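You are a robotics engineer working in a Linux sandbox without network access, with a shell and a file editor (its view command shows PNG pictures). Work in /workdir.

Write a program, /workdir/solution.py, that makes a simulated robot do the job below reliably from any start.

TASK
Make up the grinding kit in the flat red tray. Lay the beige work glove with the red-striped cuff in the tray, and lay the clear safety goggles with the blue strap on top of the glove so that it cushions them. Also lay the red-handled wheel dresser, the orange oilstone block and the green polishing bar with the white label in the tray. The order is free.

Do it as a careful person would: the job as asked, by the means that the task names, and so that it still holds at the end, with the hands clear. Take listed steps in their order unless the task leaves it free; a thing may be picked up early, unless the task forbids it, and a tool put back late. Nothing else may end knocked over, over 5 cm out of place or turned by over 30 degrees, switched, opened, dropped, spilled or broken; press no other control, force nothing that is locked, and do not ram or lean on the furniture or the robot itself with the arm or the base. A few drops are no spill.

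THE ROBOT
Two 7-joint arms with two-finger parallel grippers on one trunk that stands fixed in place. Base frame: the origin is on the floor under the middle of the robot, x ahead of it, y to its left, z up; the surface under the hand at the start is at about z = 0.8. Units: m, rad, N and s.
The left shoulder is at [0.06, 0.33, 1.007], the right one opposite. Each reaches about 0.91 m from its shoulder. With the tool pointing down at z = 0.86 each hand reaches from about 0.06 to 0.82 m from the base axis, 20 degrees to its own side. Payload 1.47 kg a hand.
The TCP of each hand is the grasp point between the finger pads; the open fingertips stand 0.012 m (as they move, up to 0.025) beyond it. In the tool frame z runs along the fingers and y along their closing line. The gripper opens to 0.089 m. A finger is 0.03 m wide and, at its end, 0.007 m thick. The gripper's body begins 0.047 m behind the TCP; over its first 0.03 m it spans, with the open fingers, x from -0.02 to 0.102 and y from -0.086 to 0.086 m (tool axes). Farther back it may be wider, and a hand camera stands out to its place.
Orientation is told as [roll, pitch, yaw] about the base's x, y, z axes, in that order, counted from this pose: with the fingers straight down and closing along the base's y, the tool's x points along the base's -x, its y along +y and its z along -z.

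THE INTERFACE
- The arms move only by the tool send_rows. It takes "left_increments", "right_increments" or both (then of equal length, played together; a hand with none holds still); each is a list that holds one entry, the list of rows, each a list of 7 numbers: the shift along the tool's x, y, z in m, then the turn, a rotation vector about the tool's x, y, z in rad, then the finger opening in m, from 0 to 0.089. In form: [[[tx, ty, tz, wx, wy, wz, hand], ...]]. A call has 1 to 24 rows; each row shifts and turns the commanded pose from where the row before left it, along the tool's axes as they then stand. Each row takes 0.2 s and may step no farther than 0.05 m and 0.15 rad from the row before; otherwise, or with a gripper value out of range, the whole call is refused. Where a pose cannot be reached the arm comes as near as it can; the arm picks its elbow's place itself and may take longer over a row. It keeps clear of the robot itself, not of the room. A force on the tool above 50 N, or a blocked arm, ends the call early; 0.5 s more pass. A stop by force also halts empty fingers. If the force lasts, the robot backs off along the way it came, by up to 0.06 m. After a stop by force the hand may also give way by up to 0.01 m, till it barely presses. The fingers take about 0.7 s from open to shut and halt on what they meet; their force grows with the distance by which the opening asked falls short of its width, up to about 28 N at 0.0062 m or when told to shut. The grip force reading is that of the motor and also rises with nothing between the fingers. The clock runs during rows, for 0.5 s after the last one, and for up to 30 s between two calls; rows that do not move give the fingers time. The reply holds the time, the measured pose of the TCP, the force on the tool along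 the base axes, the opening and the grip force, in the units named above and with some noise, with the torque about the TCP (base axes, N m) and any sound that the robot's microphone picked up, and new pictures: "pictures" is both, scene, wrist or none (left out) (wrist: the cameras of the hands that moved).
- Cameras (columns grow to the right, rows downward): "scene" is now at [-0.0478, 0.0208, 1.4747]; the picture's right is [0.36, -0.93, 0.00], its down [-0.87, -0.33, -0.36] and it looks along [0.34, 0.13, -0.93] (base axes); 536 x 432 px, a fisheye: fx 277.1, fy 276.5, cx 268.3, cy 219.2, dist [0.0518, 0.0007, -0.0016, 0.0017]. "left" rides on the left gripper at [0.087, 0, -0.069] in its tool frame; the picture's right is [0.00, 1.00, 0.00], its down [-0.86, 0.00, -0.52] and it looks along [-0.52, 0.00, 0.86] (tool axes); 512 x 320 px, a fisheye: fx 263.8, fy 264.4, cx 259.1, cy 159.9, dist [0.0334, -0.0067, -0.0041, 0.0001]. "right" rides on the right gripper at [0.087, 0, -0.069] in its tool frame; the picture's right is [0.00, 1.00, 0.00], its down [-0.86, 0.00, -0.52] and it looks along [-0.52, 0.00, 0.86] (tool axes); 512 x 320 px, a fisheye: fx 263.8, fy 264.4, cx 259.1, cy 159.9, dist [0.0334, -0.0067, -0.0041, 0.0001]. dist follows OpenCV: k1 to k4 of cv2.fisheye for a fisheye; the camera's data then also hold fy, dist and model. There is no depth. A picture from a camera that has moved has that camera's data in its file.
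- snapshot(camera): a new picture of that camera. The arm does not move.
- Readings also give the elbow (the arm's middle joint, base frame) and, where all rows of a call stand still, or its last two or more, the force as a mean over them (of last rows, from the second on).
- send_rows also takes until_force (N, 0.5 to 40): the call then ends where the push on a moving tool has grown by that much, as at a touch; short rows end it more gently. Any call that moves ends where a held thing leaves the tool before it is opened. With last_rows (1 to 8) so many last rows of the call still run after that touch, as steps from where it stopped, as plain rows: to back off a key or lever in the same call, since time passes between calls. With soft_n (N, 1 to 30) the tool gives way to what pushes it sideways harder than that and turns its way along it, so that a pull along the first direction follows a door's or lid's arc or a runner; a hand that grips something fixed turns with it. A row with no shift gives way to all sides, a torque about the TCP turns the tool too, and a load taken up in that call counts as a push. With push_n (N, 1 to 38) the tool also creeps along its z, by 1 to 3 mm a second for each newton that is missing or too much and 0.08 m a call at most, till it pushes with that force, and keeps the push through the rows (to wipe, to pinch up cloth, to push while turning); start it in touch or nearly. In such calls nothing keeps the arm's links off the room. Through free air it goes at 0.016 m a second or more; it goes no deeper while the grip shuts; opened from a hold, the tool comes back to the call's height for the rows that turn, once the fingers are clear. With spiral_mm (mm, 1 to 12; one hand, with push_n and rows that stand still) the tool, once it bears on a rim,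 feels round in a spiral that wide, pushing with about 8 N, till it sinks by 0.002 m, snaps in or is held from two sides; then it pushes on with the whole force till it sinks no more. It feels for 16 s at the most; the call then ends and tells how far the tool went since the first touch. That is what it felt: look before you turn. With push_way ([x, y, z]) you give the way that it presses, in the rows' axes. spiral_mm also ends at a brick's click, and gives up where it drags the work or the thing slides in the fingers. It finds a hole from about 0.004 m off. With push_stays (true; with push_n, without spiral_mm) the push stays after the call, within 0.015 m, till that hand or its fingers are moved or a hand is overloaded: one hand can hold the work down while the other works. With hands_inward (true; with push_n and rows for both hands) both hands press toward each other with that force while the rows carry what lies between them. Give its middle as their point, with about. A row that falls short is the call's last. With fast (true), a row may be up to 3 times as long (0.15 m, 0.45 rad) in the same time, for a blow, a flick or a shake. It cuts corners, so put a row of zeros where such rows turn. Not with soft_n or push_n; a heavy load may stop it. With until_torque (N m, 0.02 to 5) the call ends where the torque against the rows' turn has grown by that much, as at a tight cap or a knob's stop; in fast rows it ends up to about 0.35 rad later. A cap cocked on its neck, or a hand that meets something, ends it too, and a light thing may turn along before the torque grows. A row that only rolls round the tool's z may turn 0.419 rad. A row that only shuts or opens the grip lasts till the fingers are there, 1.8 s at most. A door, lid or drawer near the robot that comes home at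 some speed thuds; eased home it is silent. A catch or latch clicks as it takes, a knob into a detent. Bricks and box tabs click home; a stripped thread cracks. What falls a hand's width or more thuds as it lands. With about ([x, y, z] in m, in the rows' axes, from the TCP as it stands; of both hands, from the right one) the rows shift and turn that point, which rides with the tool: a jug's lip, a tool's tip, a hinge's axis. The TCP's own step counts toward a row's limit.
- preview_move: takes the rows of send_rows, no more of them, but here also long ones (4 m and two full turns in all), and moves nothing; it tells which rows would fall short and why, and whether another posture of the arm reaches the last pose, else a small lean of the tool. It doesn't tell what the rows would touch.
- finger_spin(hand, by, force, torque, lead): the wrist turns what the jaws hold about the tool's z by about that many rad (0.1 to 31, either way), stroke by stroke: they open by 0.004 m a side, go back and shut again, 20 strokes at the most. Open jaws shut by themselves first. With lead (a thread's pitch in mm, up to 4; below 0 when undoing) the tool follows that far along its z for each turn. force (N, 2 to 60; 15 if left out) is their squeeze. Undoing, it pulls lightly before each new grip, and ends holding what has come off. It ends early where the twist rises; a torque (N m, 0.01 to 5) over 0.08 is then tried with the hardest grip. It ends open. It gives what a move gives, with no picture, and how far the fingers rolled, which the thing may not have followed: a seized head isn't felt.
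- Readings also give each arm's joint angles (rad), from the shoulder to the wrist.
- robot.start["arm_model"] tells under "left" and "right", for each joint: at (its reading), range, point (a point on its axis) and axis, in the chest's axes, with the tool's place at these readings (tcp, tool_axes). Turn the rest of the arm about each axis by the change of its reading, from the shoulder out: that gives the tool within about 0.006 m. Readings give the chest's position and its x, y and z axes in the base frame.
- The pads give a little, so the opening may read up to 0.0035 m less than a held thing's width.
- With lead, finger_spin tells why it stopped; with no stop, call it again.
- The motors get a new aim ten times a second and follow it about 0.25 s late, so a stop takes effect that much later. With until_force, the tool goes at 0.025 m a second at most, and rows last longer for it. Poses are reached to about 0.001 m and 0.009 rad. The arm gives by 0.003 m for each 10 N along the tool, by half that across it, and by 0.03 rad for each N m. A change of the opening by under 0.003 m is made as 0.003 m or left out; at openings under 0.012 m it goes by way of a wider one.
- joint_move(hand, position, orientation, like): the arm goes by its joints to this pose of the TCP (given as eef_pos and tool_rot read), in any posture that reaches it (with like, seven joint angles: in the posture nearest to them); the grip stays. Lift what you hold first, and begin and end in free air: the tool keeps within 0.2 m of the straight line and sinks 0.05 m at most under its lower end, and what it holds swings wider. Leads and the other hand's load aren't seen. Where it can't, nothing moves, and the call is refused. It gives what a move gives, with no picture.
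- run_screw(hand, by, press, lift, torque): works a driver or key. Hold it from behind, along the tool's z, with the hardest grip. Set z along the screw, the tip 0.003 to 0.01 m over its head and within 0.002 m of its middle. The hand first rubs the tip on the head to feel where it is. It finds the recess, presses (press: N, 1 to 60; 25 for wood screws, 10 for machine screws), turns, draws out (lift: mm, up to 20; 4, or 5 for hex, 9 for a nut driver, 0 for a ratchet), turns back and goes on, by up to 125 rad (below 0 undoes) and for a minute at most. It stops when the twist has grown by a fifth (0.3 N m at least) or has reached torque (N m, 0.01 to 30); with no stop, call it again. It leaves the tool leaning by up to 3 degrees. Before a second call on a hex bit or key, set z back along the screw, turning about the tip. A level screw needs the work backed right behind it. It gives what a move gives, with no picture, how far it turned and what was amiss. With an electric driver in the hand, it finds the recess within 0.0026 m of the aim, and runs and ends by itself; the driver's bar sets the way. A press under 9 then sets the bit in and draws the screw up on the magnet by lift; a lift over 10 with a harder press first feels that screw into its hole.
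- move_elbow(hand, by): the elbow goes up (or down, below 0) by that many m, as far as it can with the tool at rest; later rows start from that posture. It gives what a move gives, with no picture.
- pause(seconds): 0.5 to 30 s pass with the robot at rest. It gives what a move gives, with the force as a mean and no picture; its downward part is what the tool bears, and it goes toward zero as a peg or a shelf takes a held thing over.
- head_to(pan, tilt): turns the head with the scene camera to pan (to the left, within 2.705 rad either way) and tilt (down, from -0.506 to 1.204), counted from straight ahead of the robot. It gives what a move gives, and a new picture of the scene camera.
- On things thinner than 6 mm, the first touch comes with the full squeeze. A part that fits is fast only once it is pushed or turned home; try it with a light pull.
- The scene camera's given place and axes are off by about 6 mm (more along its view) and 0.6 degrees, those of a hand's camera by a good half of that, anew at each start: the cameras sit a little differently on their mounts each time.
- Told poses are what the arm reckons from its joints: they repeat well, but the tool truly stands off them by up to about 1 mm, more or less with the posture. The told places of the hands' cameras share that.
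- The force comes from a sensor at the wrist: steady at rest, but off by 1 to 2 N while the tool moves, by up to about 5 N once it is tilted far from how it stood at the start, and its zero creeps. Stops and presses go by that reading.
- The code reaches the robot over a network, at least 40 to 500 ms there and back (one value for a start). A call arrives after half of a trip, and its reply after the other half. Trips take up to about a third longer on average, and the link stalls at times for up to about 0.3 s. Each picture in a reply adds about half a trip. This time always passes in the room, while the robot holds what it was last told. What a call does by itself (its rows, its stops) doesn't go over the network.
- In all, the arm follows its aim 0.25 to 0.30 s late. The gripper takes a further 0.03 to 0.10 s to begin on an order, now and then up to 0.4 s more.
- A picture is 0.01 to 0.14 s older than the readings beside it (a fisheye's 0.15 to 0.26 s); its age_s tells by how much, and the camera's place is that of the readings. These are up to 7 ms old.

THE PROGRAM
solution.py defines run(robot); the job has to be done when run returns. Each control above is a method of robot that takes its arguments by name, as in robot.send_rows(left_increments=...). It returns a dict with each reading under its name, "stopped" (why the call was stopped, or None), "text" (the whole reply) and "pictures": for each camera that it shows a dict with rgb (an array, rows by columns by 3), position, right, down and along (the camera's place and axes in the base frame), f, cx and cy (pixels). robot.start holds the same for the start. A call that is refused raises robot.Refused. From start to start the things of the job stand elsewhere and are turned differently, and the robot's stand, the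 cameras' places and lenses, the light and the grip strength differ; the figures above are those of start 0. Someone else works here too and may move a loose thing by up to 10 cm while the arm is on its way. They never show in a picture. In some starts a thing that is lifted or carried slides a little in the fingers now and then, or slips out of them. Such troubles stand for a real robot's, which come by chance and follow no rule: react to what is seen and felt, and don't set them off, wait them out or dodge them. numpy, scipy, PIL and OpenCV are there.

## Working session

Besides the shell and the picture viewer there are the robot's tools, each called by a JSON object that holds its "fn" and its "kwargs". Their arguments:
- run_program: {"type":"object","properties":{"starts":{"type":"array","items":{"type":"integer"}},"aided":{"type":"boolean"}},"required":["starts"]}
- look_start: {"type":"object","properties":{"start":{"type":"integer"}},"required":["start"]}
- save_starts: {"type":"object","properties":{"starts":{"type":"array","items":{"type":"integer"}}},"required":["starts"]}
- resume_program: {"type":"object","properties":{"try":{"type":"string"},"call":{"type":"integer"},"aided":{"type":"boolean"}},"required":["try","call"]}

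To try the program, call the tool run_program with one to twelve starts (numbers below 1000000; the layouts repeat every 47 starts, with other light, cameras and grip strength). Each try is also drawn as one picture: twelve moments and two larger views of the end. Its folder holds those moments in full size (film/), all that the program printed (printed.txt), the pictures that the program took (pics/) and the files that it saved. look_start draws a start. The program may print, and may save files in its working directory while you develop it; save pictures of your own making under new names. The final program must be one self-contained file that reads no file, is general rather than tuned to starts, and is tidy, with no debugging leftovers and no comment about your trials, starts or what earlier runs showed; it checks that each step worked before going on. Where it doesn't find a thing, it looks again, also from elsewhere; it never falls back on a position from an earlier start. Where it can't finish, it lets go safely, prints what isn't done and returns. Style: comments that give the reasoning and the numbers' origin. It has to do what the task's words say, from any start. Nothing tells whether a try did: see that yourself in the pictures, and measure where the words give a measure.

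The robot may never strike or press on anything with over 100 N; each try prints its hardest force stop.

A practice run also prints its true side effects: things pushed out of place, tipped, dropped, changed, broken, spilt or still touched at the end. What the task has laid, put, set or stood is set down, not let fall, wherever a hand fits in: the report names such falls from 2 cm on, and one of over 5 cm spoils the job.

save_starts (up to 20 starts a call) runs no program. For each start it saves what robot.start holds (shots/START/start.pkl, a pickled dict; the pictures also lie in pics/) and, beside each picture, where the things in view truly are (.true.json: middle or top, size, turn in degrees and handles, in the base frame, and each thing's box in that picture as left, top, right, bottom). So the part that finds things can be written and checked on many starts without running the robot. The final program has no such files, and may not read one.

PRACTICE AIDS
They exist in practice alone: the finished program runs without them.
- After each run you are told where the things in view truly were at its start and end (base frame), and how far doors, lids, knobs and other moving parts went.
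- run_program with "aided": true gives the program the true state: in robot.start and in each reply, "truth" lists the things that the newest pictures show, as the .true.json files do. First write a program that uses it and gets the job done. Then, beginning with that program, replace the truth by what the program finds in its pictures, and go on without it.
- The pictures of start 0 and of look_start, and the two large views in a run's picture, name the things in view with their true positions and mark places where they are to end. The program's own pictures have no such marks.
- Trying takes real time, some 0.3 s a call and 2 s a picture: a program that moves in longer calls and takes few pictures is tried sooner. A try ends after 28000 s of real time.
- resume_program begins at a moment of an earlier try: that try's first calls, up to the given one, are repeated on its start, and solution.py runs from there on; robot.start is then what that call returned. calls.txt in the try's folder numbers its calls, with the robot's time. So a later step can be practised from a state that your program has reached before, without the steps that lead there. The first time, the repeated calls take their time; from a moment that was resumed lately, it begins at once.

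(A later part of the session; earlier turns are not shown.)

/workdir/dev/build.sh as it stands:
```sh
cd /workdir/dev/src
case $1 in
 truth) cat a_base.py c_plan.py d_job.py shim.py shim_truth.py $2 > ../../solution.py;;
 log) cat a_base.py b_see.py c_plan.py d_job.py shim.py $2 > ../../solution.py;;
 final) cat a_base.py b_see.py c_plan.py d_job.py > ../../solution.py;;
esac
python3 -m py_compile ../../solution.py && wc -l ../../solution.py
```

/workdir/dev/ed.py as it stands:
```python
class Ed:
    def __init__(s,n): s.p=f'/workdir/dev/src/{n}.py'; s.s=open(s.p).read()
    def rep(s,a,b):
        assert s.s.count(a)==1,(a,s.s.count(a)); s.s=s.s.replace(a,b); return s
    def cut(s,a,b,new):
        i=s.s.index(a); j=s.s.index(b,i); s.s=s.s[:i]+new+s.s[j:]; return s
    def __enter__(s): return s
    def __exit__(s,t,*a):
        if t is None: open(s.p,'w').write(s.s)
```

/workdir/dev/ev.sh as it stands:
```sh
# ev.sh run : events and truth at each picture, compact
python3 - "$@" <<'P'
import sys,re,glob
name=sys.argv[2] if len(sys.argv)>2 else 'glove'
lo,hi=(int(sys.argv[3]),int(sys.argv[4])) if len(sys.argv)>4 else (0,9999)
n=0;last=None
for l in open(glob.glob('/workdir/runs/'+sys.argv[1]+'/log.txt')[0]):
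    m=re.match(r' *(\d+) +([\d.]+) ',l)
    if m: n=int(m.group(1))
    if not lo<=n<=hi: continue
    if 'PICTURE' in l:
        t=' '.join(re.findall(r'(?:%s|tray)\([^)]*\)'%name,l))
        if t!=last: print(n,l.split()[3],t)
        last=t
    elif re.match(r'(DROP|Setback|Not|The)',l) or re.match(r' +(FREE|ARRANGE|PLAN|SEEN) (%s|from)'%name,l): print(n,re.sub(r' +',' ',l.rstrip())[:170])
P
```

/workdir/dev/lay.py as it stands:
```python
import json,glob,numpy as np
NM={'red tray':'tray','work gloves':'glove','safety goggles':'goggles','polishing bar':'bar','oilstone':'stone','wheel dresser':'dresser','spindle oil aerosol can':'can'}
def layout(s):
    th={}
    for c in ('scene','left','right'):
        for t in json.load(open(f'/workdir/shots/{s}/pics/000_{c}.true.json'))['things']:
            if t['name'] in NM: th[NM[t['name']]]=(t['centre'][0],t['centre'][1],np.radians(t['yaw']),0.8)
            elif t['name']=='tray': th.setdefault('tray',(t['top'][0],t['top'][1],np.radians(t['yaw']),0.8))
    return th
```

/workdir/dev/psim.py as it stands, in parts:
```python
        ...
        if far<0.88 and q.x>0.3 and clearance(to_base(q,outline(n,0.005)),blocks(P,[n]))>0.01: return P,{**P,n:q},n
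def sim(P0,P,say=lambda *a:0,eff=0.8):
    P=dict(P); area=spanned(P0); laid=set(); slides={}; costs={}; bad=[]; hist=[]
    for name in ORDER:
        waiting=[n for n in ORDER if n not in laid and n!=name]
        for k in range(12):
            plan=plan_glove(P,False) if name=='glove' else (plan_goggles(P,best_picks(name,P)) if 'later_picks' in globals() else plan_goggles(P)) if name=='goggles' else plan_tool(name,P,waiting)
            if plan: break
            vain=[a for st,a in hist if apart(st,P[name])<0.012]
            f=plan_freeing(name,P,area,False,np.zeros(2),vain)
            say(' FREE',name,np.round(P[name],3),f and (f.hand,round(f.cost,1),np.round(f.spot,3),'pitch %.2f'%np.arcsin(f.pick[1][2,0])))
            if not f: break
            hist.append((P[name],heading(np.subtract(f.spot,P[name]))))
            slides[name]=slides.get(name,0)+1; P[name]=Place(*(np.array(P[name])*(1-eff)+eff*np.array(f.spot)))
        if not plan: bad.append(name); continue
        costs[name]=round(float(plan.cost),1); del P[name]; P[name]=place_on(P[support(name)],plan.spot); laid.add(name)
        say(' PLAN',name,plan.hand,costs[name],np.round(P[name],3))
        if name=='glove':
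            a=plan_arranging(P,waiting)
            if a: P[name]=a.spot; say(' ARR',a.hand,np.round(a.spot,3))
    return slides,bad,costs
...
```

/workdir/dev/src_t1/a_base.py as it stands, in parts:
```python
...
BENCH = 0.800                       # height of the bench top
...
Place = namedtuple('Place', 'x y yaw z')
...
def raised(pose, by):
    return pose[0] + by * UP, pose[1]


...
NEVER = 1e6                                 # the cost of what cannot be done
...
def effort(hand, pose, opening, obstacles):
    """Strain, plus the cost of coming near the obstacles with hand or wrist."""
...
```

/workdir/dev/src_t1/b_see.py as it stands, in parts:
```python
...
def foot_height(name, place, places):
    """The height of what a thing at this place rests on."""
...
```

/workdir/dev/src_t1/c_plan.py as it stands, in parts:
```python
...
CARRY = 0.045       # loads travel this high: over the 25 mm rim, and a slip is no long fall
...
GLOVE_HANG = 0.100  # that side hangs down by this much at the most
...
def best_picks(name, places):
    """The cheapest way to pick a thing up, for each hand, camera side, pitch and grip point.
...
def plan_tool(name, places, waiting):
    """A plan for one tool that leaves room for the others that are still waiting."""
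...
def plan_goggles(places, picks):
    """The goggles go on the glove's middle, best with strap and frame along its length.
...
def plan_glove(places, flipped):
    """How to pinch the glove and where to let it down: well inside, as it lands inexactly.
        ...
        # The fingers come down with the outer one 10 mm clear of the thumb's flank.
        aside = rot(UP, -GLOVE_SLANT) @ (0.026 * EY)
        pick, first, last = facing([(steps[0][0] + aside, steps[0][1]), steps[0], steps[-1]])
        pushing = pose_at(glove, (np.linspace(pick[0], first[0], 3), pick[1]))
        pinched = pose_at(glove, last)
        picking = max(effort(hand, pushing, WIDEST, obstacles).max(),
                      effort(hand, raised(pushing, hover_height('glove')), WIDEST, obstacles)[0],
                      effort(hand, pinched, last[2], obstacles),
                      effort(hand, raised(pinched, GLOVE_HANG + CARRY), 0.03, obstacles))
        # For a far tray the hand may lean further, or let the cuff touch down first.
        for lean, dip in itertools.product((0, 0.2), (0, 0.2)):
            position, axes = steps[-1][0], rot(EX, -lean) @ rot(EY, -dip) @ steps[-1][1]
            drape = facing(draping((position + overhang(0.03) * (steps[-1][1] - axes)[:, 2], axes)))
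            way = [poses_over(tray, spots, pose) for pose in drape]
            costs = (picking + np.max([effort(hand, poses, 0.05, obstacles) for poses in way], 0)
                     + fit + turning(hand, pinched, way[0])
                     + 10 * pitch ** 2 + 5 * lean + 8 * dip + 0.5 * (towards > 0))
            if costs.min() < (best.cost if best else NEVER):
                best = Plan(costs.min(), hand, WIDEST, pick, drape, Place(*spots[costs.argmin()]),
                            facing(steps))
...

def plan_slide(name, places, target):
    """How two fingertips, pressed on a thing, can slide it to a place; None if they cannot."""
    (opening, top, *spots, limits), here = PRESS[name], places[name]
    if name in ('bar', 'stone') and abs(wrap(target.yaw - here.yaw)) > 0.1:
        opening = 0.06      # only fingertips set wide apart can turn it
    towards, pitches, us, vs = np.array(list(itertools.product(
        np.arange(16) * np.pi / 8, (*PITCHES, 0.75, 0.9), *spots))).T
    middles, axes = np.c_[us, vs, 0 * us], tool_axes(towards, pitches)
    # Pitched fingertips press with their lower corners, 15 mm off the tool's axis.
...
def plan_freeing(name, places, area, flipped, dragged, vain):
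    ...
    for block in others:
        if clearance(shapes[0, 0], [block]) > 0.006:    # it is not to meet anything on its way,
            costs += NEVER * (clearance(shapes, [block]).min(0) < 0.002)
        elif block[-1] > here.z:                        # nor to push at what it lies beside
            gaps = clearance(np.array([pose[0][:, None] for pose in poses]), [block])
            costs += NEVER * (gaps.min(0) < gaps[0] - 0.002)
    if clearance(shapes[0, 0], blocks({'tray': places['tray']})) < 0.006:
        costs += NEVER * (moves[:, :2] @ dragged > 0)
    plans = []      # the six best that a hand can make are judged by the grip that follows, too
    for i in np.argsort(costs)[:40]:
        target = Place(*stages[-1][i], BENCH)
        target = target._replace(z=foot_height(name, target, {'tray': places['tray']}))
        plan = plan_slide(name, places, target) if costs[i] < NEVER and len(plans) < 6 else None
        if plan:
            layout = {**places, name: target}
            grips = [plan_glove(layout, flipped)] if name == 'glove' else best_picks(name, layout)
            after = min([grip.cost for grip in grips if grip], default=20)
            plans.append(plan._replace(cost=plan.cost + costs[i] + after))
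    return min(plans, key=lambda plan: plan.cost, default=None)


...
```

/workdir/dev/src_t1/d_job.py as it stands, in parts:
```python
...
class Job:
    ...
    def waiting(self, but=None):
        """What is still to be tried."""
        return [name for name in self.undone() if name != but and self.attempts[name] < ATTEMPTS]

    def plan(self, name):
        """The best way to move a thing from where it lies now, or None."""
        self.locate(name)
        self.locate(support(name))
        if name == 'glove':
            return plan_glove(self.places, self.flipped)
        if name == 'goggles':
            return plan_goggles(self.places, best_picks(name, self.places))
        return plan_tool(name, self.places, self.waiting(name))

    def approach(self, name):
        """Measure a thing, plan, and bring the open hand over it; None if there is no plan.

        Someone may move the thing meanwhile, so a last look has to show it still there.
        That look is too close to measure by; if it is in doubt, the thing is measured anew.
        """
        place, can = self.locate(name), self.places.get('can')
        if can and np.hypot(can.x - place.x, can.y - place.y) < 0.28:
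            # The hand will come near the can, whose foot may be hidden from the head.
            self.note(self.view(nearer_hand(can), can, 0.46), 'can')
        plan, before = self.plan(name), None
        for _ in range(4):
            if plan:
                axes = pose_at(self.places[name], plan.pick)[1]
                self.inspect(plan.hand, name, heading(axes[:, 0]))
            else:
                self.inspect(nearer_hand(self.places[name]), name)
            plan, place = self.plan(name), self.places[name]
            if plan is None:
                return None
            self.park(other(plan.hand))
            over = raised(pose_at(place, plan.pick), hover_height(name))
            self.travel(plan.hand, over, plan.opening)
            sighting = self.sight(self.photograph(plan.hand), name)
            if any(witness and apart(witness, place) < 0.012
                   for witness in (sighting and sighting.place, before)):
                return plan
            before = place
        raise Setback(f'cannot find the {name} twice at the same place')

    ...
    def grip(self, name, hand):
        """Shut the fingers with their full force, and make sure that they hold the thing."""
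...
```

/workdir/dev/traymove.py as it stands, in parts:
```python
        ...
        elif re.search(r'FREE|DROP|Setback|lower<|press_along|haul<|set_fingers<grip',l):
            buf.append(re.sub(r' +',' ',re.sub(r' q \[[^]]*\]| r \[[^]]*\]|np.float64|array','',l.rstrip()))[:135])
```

```bash
cd /workdir && awk '$1>=229 && $1<=233' runs/059_start88/log.txt | sed -E 's/ +/ /g' | cut -c1-210; awk '$1>=84 && $1<=88' runs/059_start41/log.txt | sed -E 's/ +/ /g' | cut -c1-210; bash dev/ev.sh 059_start88 glove 30 205 | sed 's/np.float64//;s/array//g; s/tray([^)]*)//' | grep -v "PLAN glove NONE" | cut -c1-130 | head -60
```

```text
229 556.9 r reach<travel<slide n15 p [0.8874, -0.1905, 0.8908] r [0.0, 0.75, 3.11] F [-0.2, 0.1, -0.2] w 0.0600 q [-0.1, 1.1, 0.5, 0.9, -1.0, 0.5, 0.8] 
230 559.5 r lower<slide<free n10 u3.0 p [0.8878, -0.1902, 0.8416] r [0.0, 0.75, 3.11] F [-0.2, 0.2, -0.1] w 0.0600 q [-0.0, 1.2, 0.4, 0.9, -1.0, 0.5, 0.8] 
231 563.6 r press_along<slide<free n17 p6 p [0.8773, -0.2311, 0.8253] r [0.0, 0.77, -2.38] F [1.4, 3.1, 6.6] w 0.0600 q [-0.4, 1.5, 1.1, 0.9, -0.7, 0.6, -0.7] 
232 565.0 r reach<rise<slide n3 p [0.8762, -0.2331, 0.8633] r [-0.01, 0.75, -2.39] F [-0.3, 0.1, -0.2] w 0.0600 q [-0.4, 1.4, 1.1, 0.9, -0.7, 0.7, -0.6] 
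233 569.3 r reach<travel<view n17 p [0.6104, -0.0337, 1.1307] r [0.13, 0.38, -2.36] F [-0.8, 0.3, -0.1] w 0.0887 q [-0.5, 0.5, 1.3, 1.4, -0.6, 1.2, 0.1] 
 84 191.1 r reach<travel<slide n15 p [0.8857, -0.1924, 0.8907] r [-0.0, 0.74, 3.12] F [-0.2, 0.4, -0.1] w 0.0600 q [-0.1, 1.1, 0.5, 1.0, -1.0, 0.5, 0.7] 
 85 193.8 r lower<slide<free n10 u3.0 p [0.8873, -0.1936, 0.8454] r [-0.0, 0.75, 3.12] F [-0.2, 0.1, 0.8] w 0.0600 q [-0.1, 1.2, 0.4, 0.9, -1.0, 0.5, 0.8] STOP stopped in row 10 (right hand): the force on the t
 86 197.8 r press_along<slide<free n17 p6 p [0.8754, -0.2358, 0.8454] r [0.0, 0.76, -2.37] F [0.9, 0.9, 6.5] w 0.0600 q [-0.4, 1.4, 1.1, 0.9, -0.7, 0.7, -0.7] 
 87 199.0 r reach<rise<slide n3 p [0.8748, -0.2362, 0.8834] r [0.0, 0.74, -2.37] F [-0.2, 0.2, 0.1] w 0.0600 q [-0.4, 1.3, 1.1, 0.9, -0.7, 0.7, -0.6] 
 88 203.3 r reach<travel<view n16 p [0.613, -0.0339, 1.1315] r [0.14, 0.38, -2.34] F [-0.1, 0.1, 0.3] w 0.0888 q [-0.5, 0.5, 1.3, 1.4, -0.6, 1.2, 0.0] 
30 left glove(0.540 0.287 11 z0.800-0.826 t0) 
30  PLAN glove [0.536 0.284 0.205 0.8 ] left cost 3.0 open 0.089 pick [ 0.15 0.26 -0.16] hold [0.15 0.44 0.04] at [0.116 0.036 0.0
41 Setback: the glove slipped out of the fingers
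49 right glove(0.716 0.028 74 z0.792-0.867 t6) 
49  SEEN glove:hump 0.728 0.049 73 z0.802 shown 0.96 match 0.60 doubt 8 moved 128
54  SEEN glove:hump 0.717 0.016 74 z0.802 shown 1.00 match 0.78 doubt 5 moved 35
57  FREE glove [0.717 0.017 1.272 0.832] ('left', (3.6), ([ 0.664, -0.011, 1.622, 0.802]), ([-0.012, -0.008, 0.049])) (3.9s)
61 scene glove(0.716 0.029 73 z0.792-0.867 t7) 
64 scene glove(0.712 0.028 72 z0.794-0.867 t11) 
67 scene glove(0.704 0.028 70 z0.793-0.867 t10) 
70 scene glove(0.701 0.025 68 z0.794-0.866 t11) 
78 right glove(0.701 0.025 68 z0.794-0.867 t11) 
78  SEEN glove:hump 0.711 0.042 65 z0.802 shown 1.00 match 0.69 doubt 7 moved 101
83  SEEN glove:hump 0.701 0.015 70 z0.802 shown 1.00 match 0.74 doubt 5 moved 34
86  FREE glove [0.701 0.014 1.212 0.832] ('left', (2.7), ([ 0.66 , -0.03 , 1.562, 0.802]), ([-0.012, -0.008, 0.049])) (5.4s)
90 scene glove(0.702 0.025 68 z0.794-0.866 t11) 
93 scene glove(0.701 0.026 68 z0.794-0.866 t13) 
96 scene glove(0.697 0.028 66 z0.794-0.867 t19) 
99 scene glove(0.691 0.027 65 z0.795-0.869 t29) 
107 right glove(0.691 0.027 65 z0.795-0.869 t24) 
107  SEEN glove:hump 0.699 0.043 61 z0.802 shown 1.00 match 0.67 doubt 8 moved 112
112  SEEN glove:hump 0.690 0.019 67 z0.802 shown 1.00 match 0.68 doubt 5 moved 32
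115  FREE glove [0.689 0.018 1.168 0.832] ('left', (3.8), ([ 0.666, -0.037, 1.518, 0.802]), ([-0.015, -0.009, 0.049])) (4.0s)
126 right glove(0.688 0.002 73 z0.794-0.866 t20) 
126  SEEN glove:hump 0.690 0.014 71 z0.802 shown 1.00 match 0.65 doubt 7 moved 73
131  SEEN glove:hump 0.683 -0.007 76 z0.802 shown 1.00 match 0.73 doubt 5 moved 27
136  FREE glove [ 0.684 -0.006 1.31 0.832] ('left', (0.3), ([0.626, 0.009, 1.31 , 0.802]), ([-0.015, -0.009, 0.049])) (0.3s)
149 right glove(0.671 0.005 70 z0.803-0.829 t0) 
149  SEEN glove 0.681 0.000 71 z0.802 shown 1.00 match 1.00 doubt 6 moved 60
159  FREE glove [0.679 0.001 1.229 0.802] ('left', (2.0), ([ 0.659, -0.022, 1.579, 0.802]), ([-0.015, -0.009, 0.049])) (4.5s)
172 right glove(0.656 -0.012 85 z0.803-0.829 t0) 
172  SEEN glove 0.662 -0.019 86 z0.802 shown 1.00 match 1.02 doubt 6 moved 9
172  PLAN glove [ 0.662 -0.019 1.498 0.802] right cost 0.8 open 0.089 pick [ 0. 0.26 -0.16] hold [0. 0.44 0.04] at [0.119 0.036 0.
176  PLAN glove [ 0.661 -0.019 1.49 0.802] right cost 0.8 open 0.089 pick [ 0. 0.26 -0.16] hold [0. 0.44 0.04] at [0.119 0.036 0.0
193 right glove(0.622 -0.047 87 z0.803-0.829 t0) 
193  ARRANGE from [0.002 0.022] -4 ('left', (0.3), ([ 0.697, -0. , 1.595])) (3.2s)
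202 left glove(0.689 0.000 90 z0.803-0.829 t0) 
202  SEEN glove 0.697 -0.008 91 z0.802 shown 1.00 match 1.02 doubt 5 moved 8
202  ARRANGE from [ 0.047 -0.051] -1 None (3.2s)
205  SEEN glove 0.697 0.018 87 z0.802 shown 0.31 match 0.77 doubt 13 moved 31
```

```bash
cd /workdir && for a in "9 4" "21 4" "38 4"; do python3 dev/psim.py v $a | sed 's/np.float64//;s/array//' | cut -c1-230 | head -8; done
```

```text
{'tray': [0.77, -0.08, 0.16], 'glove': [0.51, 0.41, 0.28], 'goggles': [0.78, 0.59, -3.12], 'bar': [0.74, 0.26, -1.71], 'stone': [0.77, -0.36, -0.82], 'dresser': [0.46, -0.33, 2.74], 'can': [0.65, 0.8, 0.0]} glove
 FREE glove [0.506 0.413 0.275 0.8  ] ('left', (21.3), ([0.566, 0.406, 0.275, 0.8  ]), 'pitch 0.00')
 FREE glove [0.554 0.408 0.275 0.8  ] ('left', (20.6), ([0.58 , 0.393, 0.275, 0.8  ]), 'pitch 0.00')
 FREE glove [0.575 0.396 0.275 0.8  ] ('left', (20.6), ([0.571, 0.366, 0.275, 0.8  ]), 'pitch 0.00')
 FREE glove [0.572 0.372 0.275 0.8  ] ('left', (20.6), ([0.568, 0.342, 0.275, 0.8  ]), 'pitch 0.00')
 FREE glove [0.569 0.348 0.275 0.8  ] ('left', (20.6), ([0.584, 0.374, 0.275, 0.8  ]), 'pitch 0.00')
 FREE glove [0.581 0.369 0.275 0.8  ] ('left', (20.6), ([0.573, 0.398, 0.275, 0.8  ]), 'pitch 0.00')
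 FREE glove [0.574 0.392 0.275 0.8  ] ('left', (20.9), ([0.604, 0.389, 0.275, 0.8  ]), 'pitch 0.00')
{'tray': [0.67, -0.08, -0.03], 'glove': [0.62, 0.29, 0.32], 'goggles': [0.75, 0.49, 0.05], 'bar': [0.91, 0.25, -0.7], 'stone': [0.82, -0.42, -0.52], 'dresser': [0.5, -0.36, -2.72], 'can': [0.65, 0.8, 0.0]} glove
 FREE glove [0.617 0.286 0.325 0.8  ] ('left', (20.6), ([0.644, 0.273, 0.325, 0.8  ]), 'pitch 0.00')
 FREE glove [0.639 0.275 0.325 0.8  ] ('left', (20.6), ([0.669, 0.273, 0.325, 0.8  ]), 'pitch 0.00')
 FREE glove [0.663 0.274 0.325 0.8  ] ('left', (20.6), ([0.633, 0.276, 0.325, 0.8  ]), 'pitch 0.00')
 FREE glove [0.639 0.275 0.325 0.8  ] ('left', (20.6), ([0.609, 0.277, 0.325, 0.8  ]), 'pitch 0.00')
 FREE glove [0.615 0.277 0.325 0.8  ] ('left', (20.6), ([0.585, 0.279, 0.325, 0.8  ]), 'pitch 0.00')
 FREE glove [0.591 0.278 0.325 0.8  ] ('left', (20.6), ([0.561, 0.28 , 0.325, 0.8  ]), 'pitch 0.00')
 FREE glove [0.567 0.28  0.325 0.8  ] ('left', (20.6), ([0.597, 0.278, 0.325, 0.8  ]), 'pitch 0.00')
{'tray': [0.64, -0.2, -1.54], 'glove': [0.43, 0.26, 0.37], 'goggles': [0.68, 0.36, -2.81], 'bar': [0.71, 0.21, -2.2], 'stone': [0.75, -0.49, 2.74], 'dresser': [0.35, -0.43, 0.42], 'can': [0.65, 0.8, 0.0]} goggles
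 FREE glove [0.433 0.259 0.367 0.8  ] ('left', (20.8), ([0.46 , 0.247, 0.367, 0.8  ]), 'pitch 0.00')
 FREE glove [0.455 0.249 0.367 0.8  ] ('left', (20.6), ([0.466, 0.221, 0.367, 0.8  ]), 'pitch 0.00')
 FREE glove [0.464 0.227 0.367 0.8  ] ('left', (20.6), ([0.474, 0.199, 0.367, 0.8  ]), 'pitch 0.00')
 FREE glove [0.472 0.204 0.367 0.8  ] ('left', (20.6), ([0.483, 0.176, 0.367, 0.8  ]), 'pitch 0.00')
 FREE glove [0.481 0.182 0.367 0.8  ] ('left', (20.6), ([0.46 , 0.204, 0.367, 0.8  ]), 'pitch 0.00')
 FREE glove [0.464 0.199 0.367 0.8  ] ('left', (20.6), ([0.465, 0.229, 0.367, 0.8  ]), 'pitch 0.00')
 FREE glove [0.465 0.223 0.367 0.8  ] ('left', (6.2), ([0.443, 0.203, 0.017, 0.8  ]), 'pitch 0.00')
```

```bash
cd /workdir/dev && python3 - <<'E'
from ed import Ed
with Ed('c_plan') as e:
    e.rep('''def plan_slide(name, places, target):''','''def plan_move(name, places, flipped, waiting=()):
    """The best way to take a thing from where it lies to where it belongs, or None."""
    if name == 'glove':
        return plan_glove(places, flipped)
    if name == 'goggles':
        return plan_goggles(places, best_picks(name, places))
    return plan_tool(name, places, waiting)


def plan_slide(name, places, target):''')
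    e.cut('''    plans = []      # the six best that a hand''','''    return min(plans, key=lambda plan: plan.cost, default=None)''',
'''    # The cheapest slide that a hand can make competes with the next five that lead to a grip.
    plans = []
    for i in np.argsort(costs)[:250]:
        if costs[i] >= NEVER or len(plans) == 6:
            break
        target = Place(*stages[-1][i], BENCH)
        target = target._replace(z=foot_height(name, target, {'tray': places['tray']}))
        move = plan_move(name, {**places, name: target}, flipped)
        plan = (move or not plans) and plan_slide(name, places, target)
        if plan:
            plans.append(plan._replace(cost=plan.cost + costs[i] + (move.cost if move else 20)))
''')
    e.rep('''                      effort(hand, raised(pinched, GLOVE_HANG + CARRY), 0.03, obstacles))
''','''                      effort(hand, raised(pinched, GLOVE_HANG + CARRY), 0.03, obstacles))
        if picking >= NEVER:
            continue
''')
with Ed('d_job') as e:
    e.cut('''        if name == 'glove':
            return plan_glove(self.places, self.flipped)''','''
    def approach(''','''        return plan_move(name, self.places, self.flipped, self.waiting(name))
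''')
s=open('psim.py').read()
s=s.replace("def sim(P0,P,say=lambda *a:0,eff=0.8):\n    P=dict(P);","def sim(P0,P,say=lambda *a:0,eff=0.8):\n    P1=P; P=dict(P0 if os.environ.get('LATE') else P);")
s=s.replace("        for k in range(12):","        P[name]=P1[name]\n        for k in range(12):")
open('psim.py','w').write(s)
E
cd ..; for a in "9 4" "21 4" "38 4" "26 0" "36 0"; do ( time python3 dev/psim.py v $a ) 2>&1 | sed 's/np.float64//;s/array//' | cut -c1-150 | grep -E "FREE|real|^\("; done; cp -r dev/src dev/src_t2; (LATE=1 MIN=1 SRC=src_t2 nohup python3 dev/psim.py 6 16 > /tmp/psim_t2.txt 2>&1 &)
```

```text
 FREE glove [0.506 0.413 0.275 0.8  ] ('left', (8.5), ([ 0.543,  0.366, -0.075,  0.8  ]), 'pitch 0.00')
({'glove': 1}, [], {'glove': 5.7, 'bar': 0.5, 'stone': 0.6, 'dresser': 0.0, 'goggles': 4.2})
real	0m11.139s
 FREE glove [0.617 0.286 0.325 0.8  ] ('left', (4.4), ([ 0.615,  0.256, -0.025,  0.8  ]), 'pitch 0.00')
({'glove': 1}, [], {'glove': 4.7, 'bar': 4.1, 'stone': 0.6, 'dresser': 0.0, 'goggles': 1.1})
real	0m7.596s
 FREE glove [0.433 0.259 0.367 0.8  ] ('left', (5.7), ([0.444, 0.231, 0.717, 0.8  ]), 'pitch 0.00')
({'glove': 1}, [], {'glove': 4.2, 'bar': 0.0, 'stone': 0.1, 'dresser': 0.0, 'goggles': 2.2})
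real	0m7.502s
 FREE glove [ 0.536  0.259 -0.035  0.8  ] ('left', (2.7), ([ 0.563,  0.247, -0.035,  0.8  ]), 'pitch 0.00')
({'glove': 1}, [], {'glove': 2.5, 'bar': 1.1, 'stone': 0.1, 'dresser': 0.0, 'goggles': 4.0})
real	0m7.271s
 FREE bar [ 0.916  0.32  -1.449  0.8  ] ('left', (21.8), ([ 0.869,  0.357, -0.649,  0.8  ]), 'pitch 0.75')
({'bar': 1}, [], {'glove': 2.1, 'bar': 5.5, 'stone': 0.0, 'dresser': 0.0, 'goggles': 1.6})
real	0m8.312s
```

```bash
cd /workdir && cat dev/x16.py; cat dev/pv.py | head -30; ls -d runs/04[3-6]_* | tr '\n' ' ' | cut -c1-600
```

```text
# practice only: let things fall on purpose over the rim or over other things, to test the recovery
_carry0=Job.carry
def _carry(self,name,hand,goal,load,gripped):
    rng=self.__dict__.setdefault('rng',np.random.default_rng(int(abs(np.sum(self.robot.start['pictures']['scene']['rgb'].astype(int))))+SEED))
    n=self.__dict__.setdefault('drops',dict(DROPS))
    if n.get(name,0)>0:
        n[name]-=1
        ob=blocks(self.places,[name]); first=self.pose(hand)
        way,_=route(hand,first,goal,self.width(hand),ob,load,self.area)
        fine=[]
        for a,b in zip([first]+way,way): fine+=list(zip(*between(a,b,np.arange(1,5)/4)))
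        at=lambda p:load@rot(UP,heading(p[1][:,0])-heading(first[1][:,0])).T+p[0]
        gaps=np.array([clearance(at(p)*[1,1,0]+BENCH*UP,ob) for p in fine])
        w=np.where(gaps<0.012,1.0,0.03); k=rng.choice(len(fine),p=w/w.sum())
        self.follow(hand,fine[3:k:4]+[fine[k]],step=0.032)
        self.set_fingers(hand,min(WIDEST,self.width(hand)+0.012 if name!='glove' else 0.06)); self.call('pause',seconds=0.5)
        t=[t for t in self.readings.get('truth') or [] if _NM.get(t['name'])==name]
        print('DROP',name,np.round(self.pose(hand)[0],3),t and (t[0]['centre'],t[0]['yaw'],t[0]['tilt'],t[0]['foot_top_z']))
        self.places[name]=Place(*self.pose(hand)[0][:2],0,BENCH)
        raise Setback('.')
    return _carry0(self,name,hand,goal,load,gripped)
Job.carry=_carry
SEED=3; DROPS=dict(glove=0,bar=1,stone=1,dresser=1,goggles=0)
import sys,pickle,glob,cv2,numpy as np
def views(pat): return [f for f in sorted(glob.glob('/workdir/runs/'+pat))]
def sheet(ims,cols,out='/workdir/dev/v/a.png'):
    h=max(i.shape[0] for i in ims);w=max(i.shape[1] for i in ims)
    M=np.zeros(((len(ims)+cols-1)//cols*h,cols*w,3),np.uint8)
    for k,i in enumerate(ims): M[k//cols*h:k//cols*h+i.shape[0],k%cols*w:k%cols*w+i.shape[1]]=i
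    cv2.imwrite(out,M[:,:,::-1])
if __name__=='__main__':
    ims=[]
    for p in sys.argv[2:]:
        for f in views(p+'*.pkl'):
            d=pickle.load(open(f,'rb')); im=np.array(d['picture']['rgb']); cv2.putText(im,f[14:],(2,12),0,0.4,(255,255,0)); ims.append(im)
    sheet(ims,int(sys.argv[1]))
runs/043_start67 runs/043_start68 runs/043_start69 runs/043_start70 runs/043_start71 runs/043_start72 runs/043_start73 runs/043_start74 runs/043_start75 runs/043_start76 runs/043_start77 runs/043_start78 runs/044_start69 runs/045_start77 runs/046_start47 runs/046_start48 runs/046_start49 runs/046_start50 runs/046_start52 runs/046_start53 runs/046_start55 runs/046_start57 runs/046_start58 runs/046_start60 runs/046_start61 runs/046_start62 
```

```bash
cd /workdir && printf '\nSEED=1; DROPS=dict(goggles=1)\n' > dev/x26.py && bash dev/build.sh log "../x16.py ../x26.py"
```

```text
1823 ../../solution.py
```

{"fn": "run_program", "kwargs": {"starts": [173,174,175,176,177,178,179,180,181,182,183,184], "aided": true}}

```text
start 173: the program ran to its end; ended at 359 s after 160 calls; force stops 0; side effects: none; picture: runs/060_start173/film.png
truly, at the start (base frame, m): work gloves middle [0.511, 0.295, 0.813], turned -7.0 degrees; tray top [0.691, -0.096, 0.802], turned 2.0 degrees; safety goggles middle [0.489, 0.541, 0.837], turned -39.0 degrees; wheel dresser middle [0.373, -0.251, 0.812], turned 103.0 degrees; oilstone middle [0.809, -0.343, 0.81], turned 57.0 degrees; polishing bar middle [0.797, 0.415, 0.815], turned -16.0 degrees; red tray middle [0.691, -0.096, 0.812], turned 2.0 degrees
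truly, at the end (base frame, m): work gloves middle [0.73, -0.055, 0.816], turned -180.0 degrees; tray top [0.691, -0.096, 0.802], turned 2.0 degrees; safety goggles middle [0.737, -0.049, 0.866], turned -91.0 degrees; wheel dresser middle [0.596, -0.188, 0.815], turned -178.0 degrees; oilstone middle [0.793, -0.183, 0.813], turned 2.0 degrees; polishing bar middle [0.547, -0.044, 0.818], turned -88.0 degrees
The kit is made up.

start 174: the program ran to its end; ended at 396 s after 159 calls; force stops 0; side effects: none; picture: runs/060_start174/film.png
truly, at the start (base frame, m): work gloves middle [0.457, 0.371, 0.813], turned -57.0 degrees; tray top [0.761, -0.1, 0.802], turned -88.0 degrees; safety goggles middle [0.687, 0.522, 0.837], turned 95.0 degrees; wheel dresser middle [0.479, -0.229, 0.812], turned 27.0 degrees; oilstone middle [0.777, -0.403, 0.81], turned 142.0 degrees; polishing bar middle [0.804, 0.326, 0.815], turned 141.0 degrees; red tray middle [0.761, -0.1, 0.812], turned -88.0 degrees
truly, at the end (base frame, m): work gloves middle [0.802, -0.043, 0.816], turned 92.0 degrees; tray top [0.761, -0.1, 0.802], turned -88.0 degrees; safety goggles middle [0.816, -0.048, 0.866], turned 1.0 degrees; wheel dresser middle [0.674, -0.183, 0.815], turned 92.0 degrees; oilstone middle [0.793, -0.244, 0.813], turned -179.0 degrees; polishing bar middle [0.669, -0.027, 0.818], turned 92.0 degrees
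The kit is made up.

start 175: the program ran to its end; ended at 420 s after 183 calls; force stops 0; side effects: none; picture: runs/060_start175/film.png
truly, at the start (base frame, m): work gloves middle [0.308, 0.165, 0.813], turned -121.0 degrees; tray top [0.397, -0.176, 0.802], turned -2.0 degrees; safety goggles middle [0.655, 0.566, 0.837], turned 177.0 degrees; wheel dresser middle [0.46, -0.58, 0.812], turned -172.0 degrees; oilstone middle [0.614, -0.452, 0.81], turned -10.0 degrees; polishing bar middle [0.522, 0.191, 0.815], turned 160.0 degrees; red tray middle [0.397, -0.176, 0.812], turned -2.0 degrees
truly, at the end (base frame, m): work gloves middle [0.357, -0.122, 0.816], turned -3.0 degrees; tray top [0.397, -0.176, 0.802], turned -2.0 degrees; safety goggles middle [0.347, -0.137, 0.866], turned 107.0 degrees; wheel dresser middle [0.361, -0.264, 0.815], turned 178.0 degrees; oilstone middle [0.515, -0.269, 0.813], turned -2.0 degrees; polishing bar middle [0.543, -0.119, 0.818], turned 88.0 degrees; spindle oil aerosol can middle [0.5, 0.636, 0.92], turned 60.0 degrees
The kit is made up.

start 176: the program ran to its end; ended at 340 s after 155 calls; force stops 0; side effects: none; picture: runs/060_start176/film.png
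truly, at the start (base frame, m): work gloves middle [0.471, 0.341, 0.813], turned -12.0 degrees; tray top [0.558, -0.02, 0.802], turned 3.0 degrees; safety goggles middle [0.537, 0.572, 0.837], turned -90.0 degrees; wheel dresser middle [0.571, -0.316, 0.812], turned 115.0 degrees; oilstone middle [0.846, -0.371, 0.81], turned 173.0 degrees; polishing bar middle [0.78, 0.28, 0.815], turned 109.0 degrees; red tray middle [0.558, -0.02, 0.812], turned 3.0 degrees
truly, at the end (base frame, m): work gloves middle [0.509, 0.032, 0.816], turned 2.0 degrees; tray top [0.558, -0.02, 0.802], turned 3.0 degrees; safety goggles middle [0.502, 0.023, 0.866], turned -86.0 degrees; wheel dresser middle [0.467, -0.115, 0.815], turned -177.0 degrees; oilstone middle [0.682, -0.105, 0.813], turned -177.0 degrees; polishing bar middle [0.698, 0.039, 0.818], turned 92.0 degrees
The kit is made up.

start 177: the program ran to its end; ended at 407 s after 190 calls; force stops 0; side effects: none; picture: runs/060_start177/film.png
truly, at the start (base frame, m): work gloves middle [0.513, 0.274, 0.813], turned -92.0 degrees; tray top [0.667, -0.134, 0.802], turned 170.0 degrees; safety goggles middle [0.715, 0.325, 0.837], turned -63.0 degrees; wheel dresser middle [0.726, -0.442, 0.812], turned 92.0 degrees; oilstone middle [0.636, -0.442, 0.81], turned -53.0 degrees; polishing bar middle [0.916, 0.32, 0.815], turned -83.0 degrees; red tray middle [0.667, -0.134, 0.812], turned 170.0 degrees
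truly, at the end (base frame, m): work gloves middle [0.719, -0.102, 0.816], turned 168.0 degrees; tray top [0.667, -0.134, 0.802], turned 170.0 degrees; safety goggles middle [0.723, -0.1, 0.866], turned -115.0 degrees; wheel dresser middle [0.699, -0.23, 0.815], turned 170.0 degrees; oilstone middle [0.536, -0.195, 0.813], turned -10.0 degrees; polishing bar middle [0.532, -0.062, 0.818], turned -99.0 degrees
The kit is made up.

start 178: the program ran to its end; ended at 1305 s after 556 calls; force stops 0; side effects: none; picture: runs/060_start178/film.png
truly, at the start (base frame, m): work gloves middle [0.418, 0.303, 0.813], turned 90.0 degrees; tray top [0.704, -0.066, 0.802], turned -90.0 degrees; safety goggles middle [0.803, 0.463, 0.837], turned 172.0 degrees; wheel dresser middle [0.464, -0.21, 0.812], turned 144.0 degrees; oilstone middle [0.776, -0.368, 0.81], turned 179.0 degrees; polishing bar middle [0.714, 0.298, 0.815], turned 20.0 degrees; red tray middle [0.704, -0.066, 0.812], turned -90.0 degrees
truly, at the end (base frame, m): work gloves middle [0.746, -0.029, 0.816], turned 88.0 degrees; tray top [0.702, -0.083, 0.802], turned -90.0 degrees; safety goggles middle [0.763, 0.165, 0.879], turned -180.0 degrees; wheel dresser middle [0.611, -0.178, 0.815], turned 90.0 degrees; oilstone middle [0.728, -0.227, 0.813], turned 180.0 degrees; polishing bar middle [0.612, -0.013, 0.818], turned -90.0 degrees
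Setback: the glove slipped out of the fingers
Setback: the glove slipped out of the fingers
Setback: the fingers met something above the glove
Setback: the bar slipped out of the fingers
Setback: cannot find the goggles
Setback: cannot find the goggles
Setback: cannot find the goggles
Setback: cannot find the goggles

start 179: the program ran to its end; ended at 481 s after 240 calls; force stops 0; side effects: none; picture: runs/060_start179/film.png
truly, at the start (base frame, m): work gloves middle [0.433, 0.259, 0.813], turned 21.0 degrees; tray top [0.642, -0.2, 0.802], turned -88.0 degrees; safety goggles middle [0.715, 0.442, 0.837], turned -173.0 degrees; wheel dresser middle [0.349, -0.432, 0.812], turned 24.0 degrees; oilstone middle [0.751, -0.492, 0.81], turned 157.0 degrees; polishing bar middle [0.708, 0.208, 0.815], turned -126.0 degrees; red tray middle [0.642, -0.2, 0.812], turned -88.0 degrees
truly, at the end (base frame, m): work gloves middle [0.685, -0.147, 0.816], turned 90.0 degrees; tray top [0.642, -0.203, 0.802], turned -88.0 degrees; safety goggles middle [0.697, -0.152, 0.866], turned -176.0 degrees; wheel dresser middle [0.552, -0.252, 0.815], turned 91.0 degrees; oilstone middle [0.672, -0.349, 0.813], turned -178.0 degrees; polishing bar middle [0.557, -0.087, 0.818], turned -88.0 degrees
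Setback: the stone slipped out of the fingers
Setback: the dresser slipped out of the fingers
Setback: the dresser slipped out of the fingers
Setback: the dresser slipped out of the fingers
The kit is made up.

start 180: the program ran to its end; ended at 337 s after 154 calls; force stops 0; side effects: none; picture: runs/060_start180/film.png
truly, at the start (base frame, m): work gloves middle [0.459, 0.313, 0.813], turned 3.0 degrees; tray top [0.696, -0.007, 0.802], turned 95.0 degrees; safety goggles middle [0.554, 0.576, 0.837], turned 136.0 degrees; wheel dresser middle [0.425, -0.167, 0.812], turned -13.0 degrees; oilstone middle [0.607, -0.353, 0.81], turned -9.0 degrees; polishing bar middle [0.807, 0.288, 0.815], turned -49.0 degrees; red tray middle [0.696, -0.007, 0.812], turned 95.0 degrees
truly, at the end (base frame, m): work gloves middle [0.733, 0.051, 0.816], turned 93.0 degrees; tray top [0.696, -0.007, 0.802], turned 95.0 degrees; safety goggles middle [0.744, 0.046, 0.866], turned -174.0 degrees; wheel dresser middle [0.607, 0.043, 0.815], turned -85.0 degrees; oilstone middle [0.719, -0.148, 0.813], turned 5.0 degrees; polishing bar middle [0.614, -0.11, 0.818], turned -85.0 degrees
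The kit is made up.

start 181: the program ran to its end; ended at 364 s after 154 calls; force stops 0; side effects: none; picture: runs/060_start181/film.png
truly, at the start (base frame, m): work gloves middle [0.506, 0.341, 0.813], turned 84.0 degrees; tray top [0.644, -0.1, 0.802], turned -88.0 degrees; safety goggles middle [0.718, 0.438, 0.837], turned 110.0 degrees; wheel dresser middle [0.555, -0.398, 0.812], turned -148.0 degrees; oilstone middle [0.756, -0.407, 0.81], turned 155.0 degrees; polishing bar middle [0.796, 0.251, 0.815], turned -115.0 degrees; red tray middle [0.644, -0.1, 0.812], turned -88.0 degrees
truly, at the end (base frame, m): work gloves middle [0.685, -0.049, 0.816], turned 90.0 degrees; tray top [0.644, -0.1, 0.802], turned -88.0 degrees; safety goggles middle [0.696, -0.057, 0.866], turned -175.0 degrees; wheel dresser middle [0.556, -0.153, 0.815], turned -88.0 degrees; oilstone middle [0.661, -0.244, 0.813], turned -178.0 degrees; polishing bar middle [0.553, 0.016, 0.818], turned -88.0 degrees
The kit is made up.

start 182: the program ran to its end; ended at 383 s after 172 calls; force stops 0; side effects: none; picture: runs/060_start182/film.png
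truly, at the start (base frame, m): work gloves middle [0.54, 0.287, 0.813], turned 11.0 degrees; tray top [0.654, -0.05, 0.802], turned -88.0 degrees; safety goggles middle [0.686, 0.538, 0.837], turned 153.0 degrees; wheel dresser middle [0.67, -0.33, 0.812], turned 157.0 degrees; oilstone middle [0.898, -0.209, 0.81], turned -68.0 degrees; polishing bar middle [0.848, 0.305, 0.815], turned 56.0 degrees; red tray middle [0.654, -0.05, 0.812], turned -88.0 degrees
truly, at the end (base frame, m): work gloves middle [0.696, 0.009, 0.816], turned 91.0 degrees; tray top [0.654, -0.05, 0.802], turned -88.0 degrees; safety goggles middle [0.705, -0.001, 0.866], turned -176.0 degrees; wheel dresser middle [0.694, -0.191, 0.815], turned -178.0 degrees; oilstone middle [0.57, -0.175, 0.813], turned -89.0 degrees; polishing bar middle [0.57, 0.069, 0.818], turned 93.0 degrees
The kit is made up.

start 183: the program ran to its end; ended at 362 s after 168 calls; force stops 0; side effects: none; picture: runs/060_start183/film.png
truly, at the start (base frame, m): work gloves middle [0.53, 0.314, 0.813], turned -1.0 degrees; tray top [0.622, -0.116, 0.802], turned 176.0 degrees; safety goggles middle [0.708, 0.538, 0.837], turned 40.0 degrees; wheel dresser middle [0.501, -0.432, 0.812], turned -33.0 degrees; oilstone middle [0.722, -0.478, 0.81], turned 170.0 degrees; polishing bar middle [0.812, 0.336, 0.815], turned 12.0 degrees; red tray middle [0.622, -0.116, 0.812], turned 176.0 degrees
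truly, at the end (base frame, m): work gloves middle [0.668, -0.075, 0.816], turned 175.0 degrees; tray top [0.622, -0.116, 0.802], turned 176.0 degrees; safety goggles middle [0.676, -0.068, 0.866], turned -93.0 degrees; wheel dresser middle [0.547, -0.2, 0.815], turned -4.0 degrees; oilstone middle [0.736, -0.218, 0.813], turned 176.0 degrees; polishing bar middle [0.481, -0.081, 0.818], turned -95.0 degrees
The kit is made up.

start 184: the program ran to its end; ended at 452 s after 200 calls; force stops 0; side effects: none; picture: runs/060_start184/film.png
truly, at the start (base frame, m): work gloves middle [0.461, 0.376, 0.813], turned -164.0 degrees; tray top [0.742, -0.1, 0.802], turned -88.0 degrees; safety goggles middle [0.778, 0.538, 0.837], turned 113.0 degrees; wheel dresser middle [0.459, -0.203, 0.812], turned 144.0 degrees; oilstone middle [0.847, -0.407, 0.81], turned 122.0 degrees; polishing bar middle [0.827, 0.304, 0.815], turned -178.0 degrees; red tray middle [0.742, -0.1, 0.812], turned -88.0 degrees
truly, at the end (base frame, m): work gloves middle [0.78, -0.043, 0.816], turned 91.0 degrees; tray top [0.742, -0.1, 0.802], turned -88.0 degrees; safety goggles middle [0.793, -0.045, 0.866], turned -31.0 degrees; wheel dresser middle [0.662, -0.2, 0.815], turned 92.0 degrees; oilstone middle [0.81, -0.24, 0.813], turned -179.0 degrees; polishing bar middle [0.65, -0.029, 0.818], turned 91.0 degrees
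Setback: the goggles slipped out of the fingers
The kit is made up.
```

```bash
cd /workdir && grep -h "^DROP" runs/060_*/log.txt | cut -c1-120; cat /tmp/psim_t2.txt | sed 's/np.float64//;s/array//;s/np.str_//' | cut -c1-170; n=$(grep -B3 "^DROP" runs/060_start178/log.txt | grep -E "^ *[0-9]+ " | tail -1 | awk '{print $1}'); echo drop at $n; ls runs/060_start178/*.pkl | sed 's/.*view_//' | awk -F_ -v n=$n '$1>n' | head -9 | tr '\n' ' '; python3 dev/pv.py 3 $(ls runs/060_start178/*.pkl | awk -F'view_' -v n=$n '($2+0)>n' | head -6 | sed 's#runs/##; s/.pkl//')
```

```text
DROP goggles [0.616 0.109 0.912] ([0.68, 0.144, 0.837], -74.0, 1, [0.799, 0.876])
DROP goggles [ 0.782 -0.092  0.917] ([0.809, -0.046, 0.866], -29.0, 1, [0.828, 0.905])
DROP goggles [ 0.431 -0.044  0.914] ([0.375, -0.029, 0.86], 106.0, 22, [0.784, 0.935])
DROP goggles [0.448 0.022 0.906] ([0.501, 0.023, 0.866], -86.0, 1, [0.828, 0.905])
DROP goggles [0.671 0.04  0.911] ([0.729, 0.054, 0.847], -79.0, 15, [0.789, 0.905])
DROP goggles [0.771 0.148 0.911] ([0.771, 0.097, 0.865], -179.0, 6, [0.819, 0.912])
DROP goggles [0.706 0.049 0.912] ([0.695, 0.01, 0.85], -175.0, 12, [0.796, 0.904])
DROP goggles [0.723 0.165 0.914] ([0.727, 0.112, 0.866], 177.0, 1, [0.828, 0.905])
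DROP goggles [0.702 0.063 0.913] ([0.697, 0.01, 0.866], 177.0, 1, [0.828, 0.905])
DROP goggles [0.706 0.161 0.911] ([0.706, 0.11, 0.865], 178.0, 3, [0.822, 0.909])
DROP goggles [ 0.633 -0.01   0.91 ] ([0.686, 0.0, 0.865], -81.0, 3, [0.822, 0.908])
DROP goggles [0.764 0.206 0.917] ([0.69, 0.341, 0.837], 57.0, 1, [0.799, 0.876])
(4, 11) (('goggles'), ([0.85, 0.52, 1.56])) {'goggles': 2}   {}
bad 0 slides 57 of 440 1284s
drop at 444
452_right.pkl 457_left.pkl 463_scene.pkl 467_left.pkl 470_left.pkl 473_left.pkl 477_right.pkl 480_right.pkl 483_right.pkl 
```

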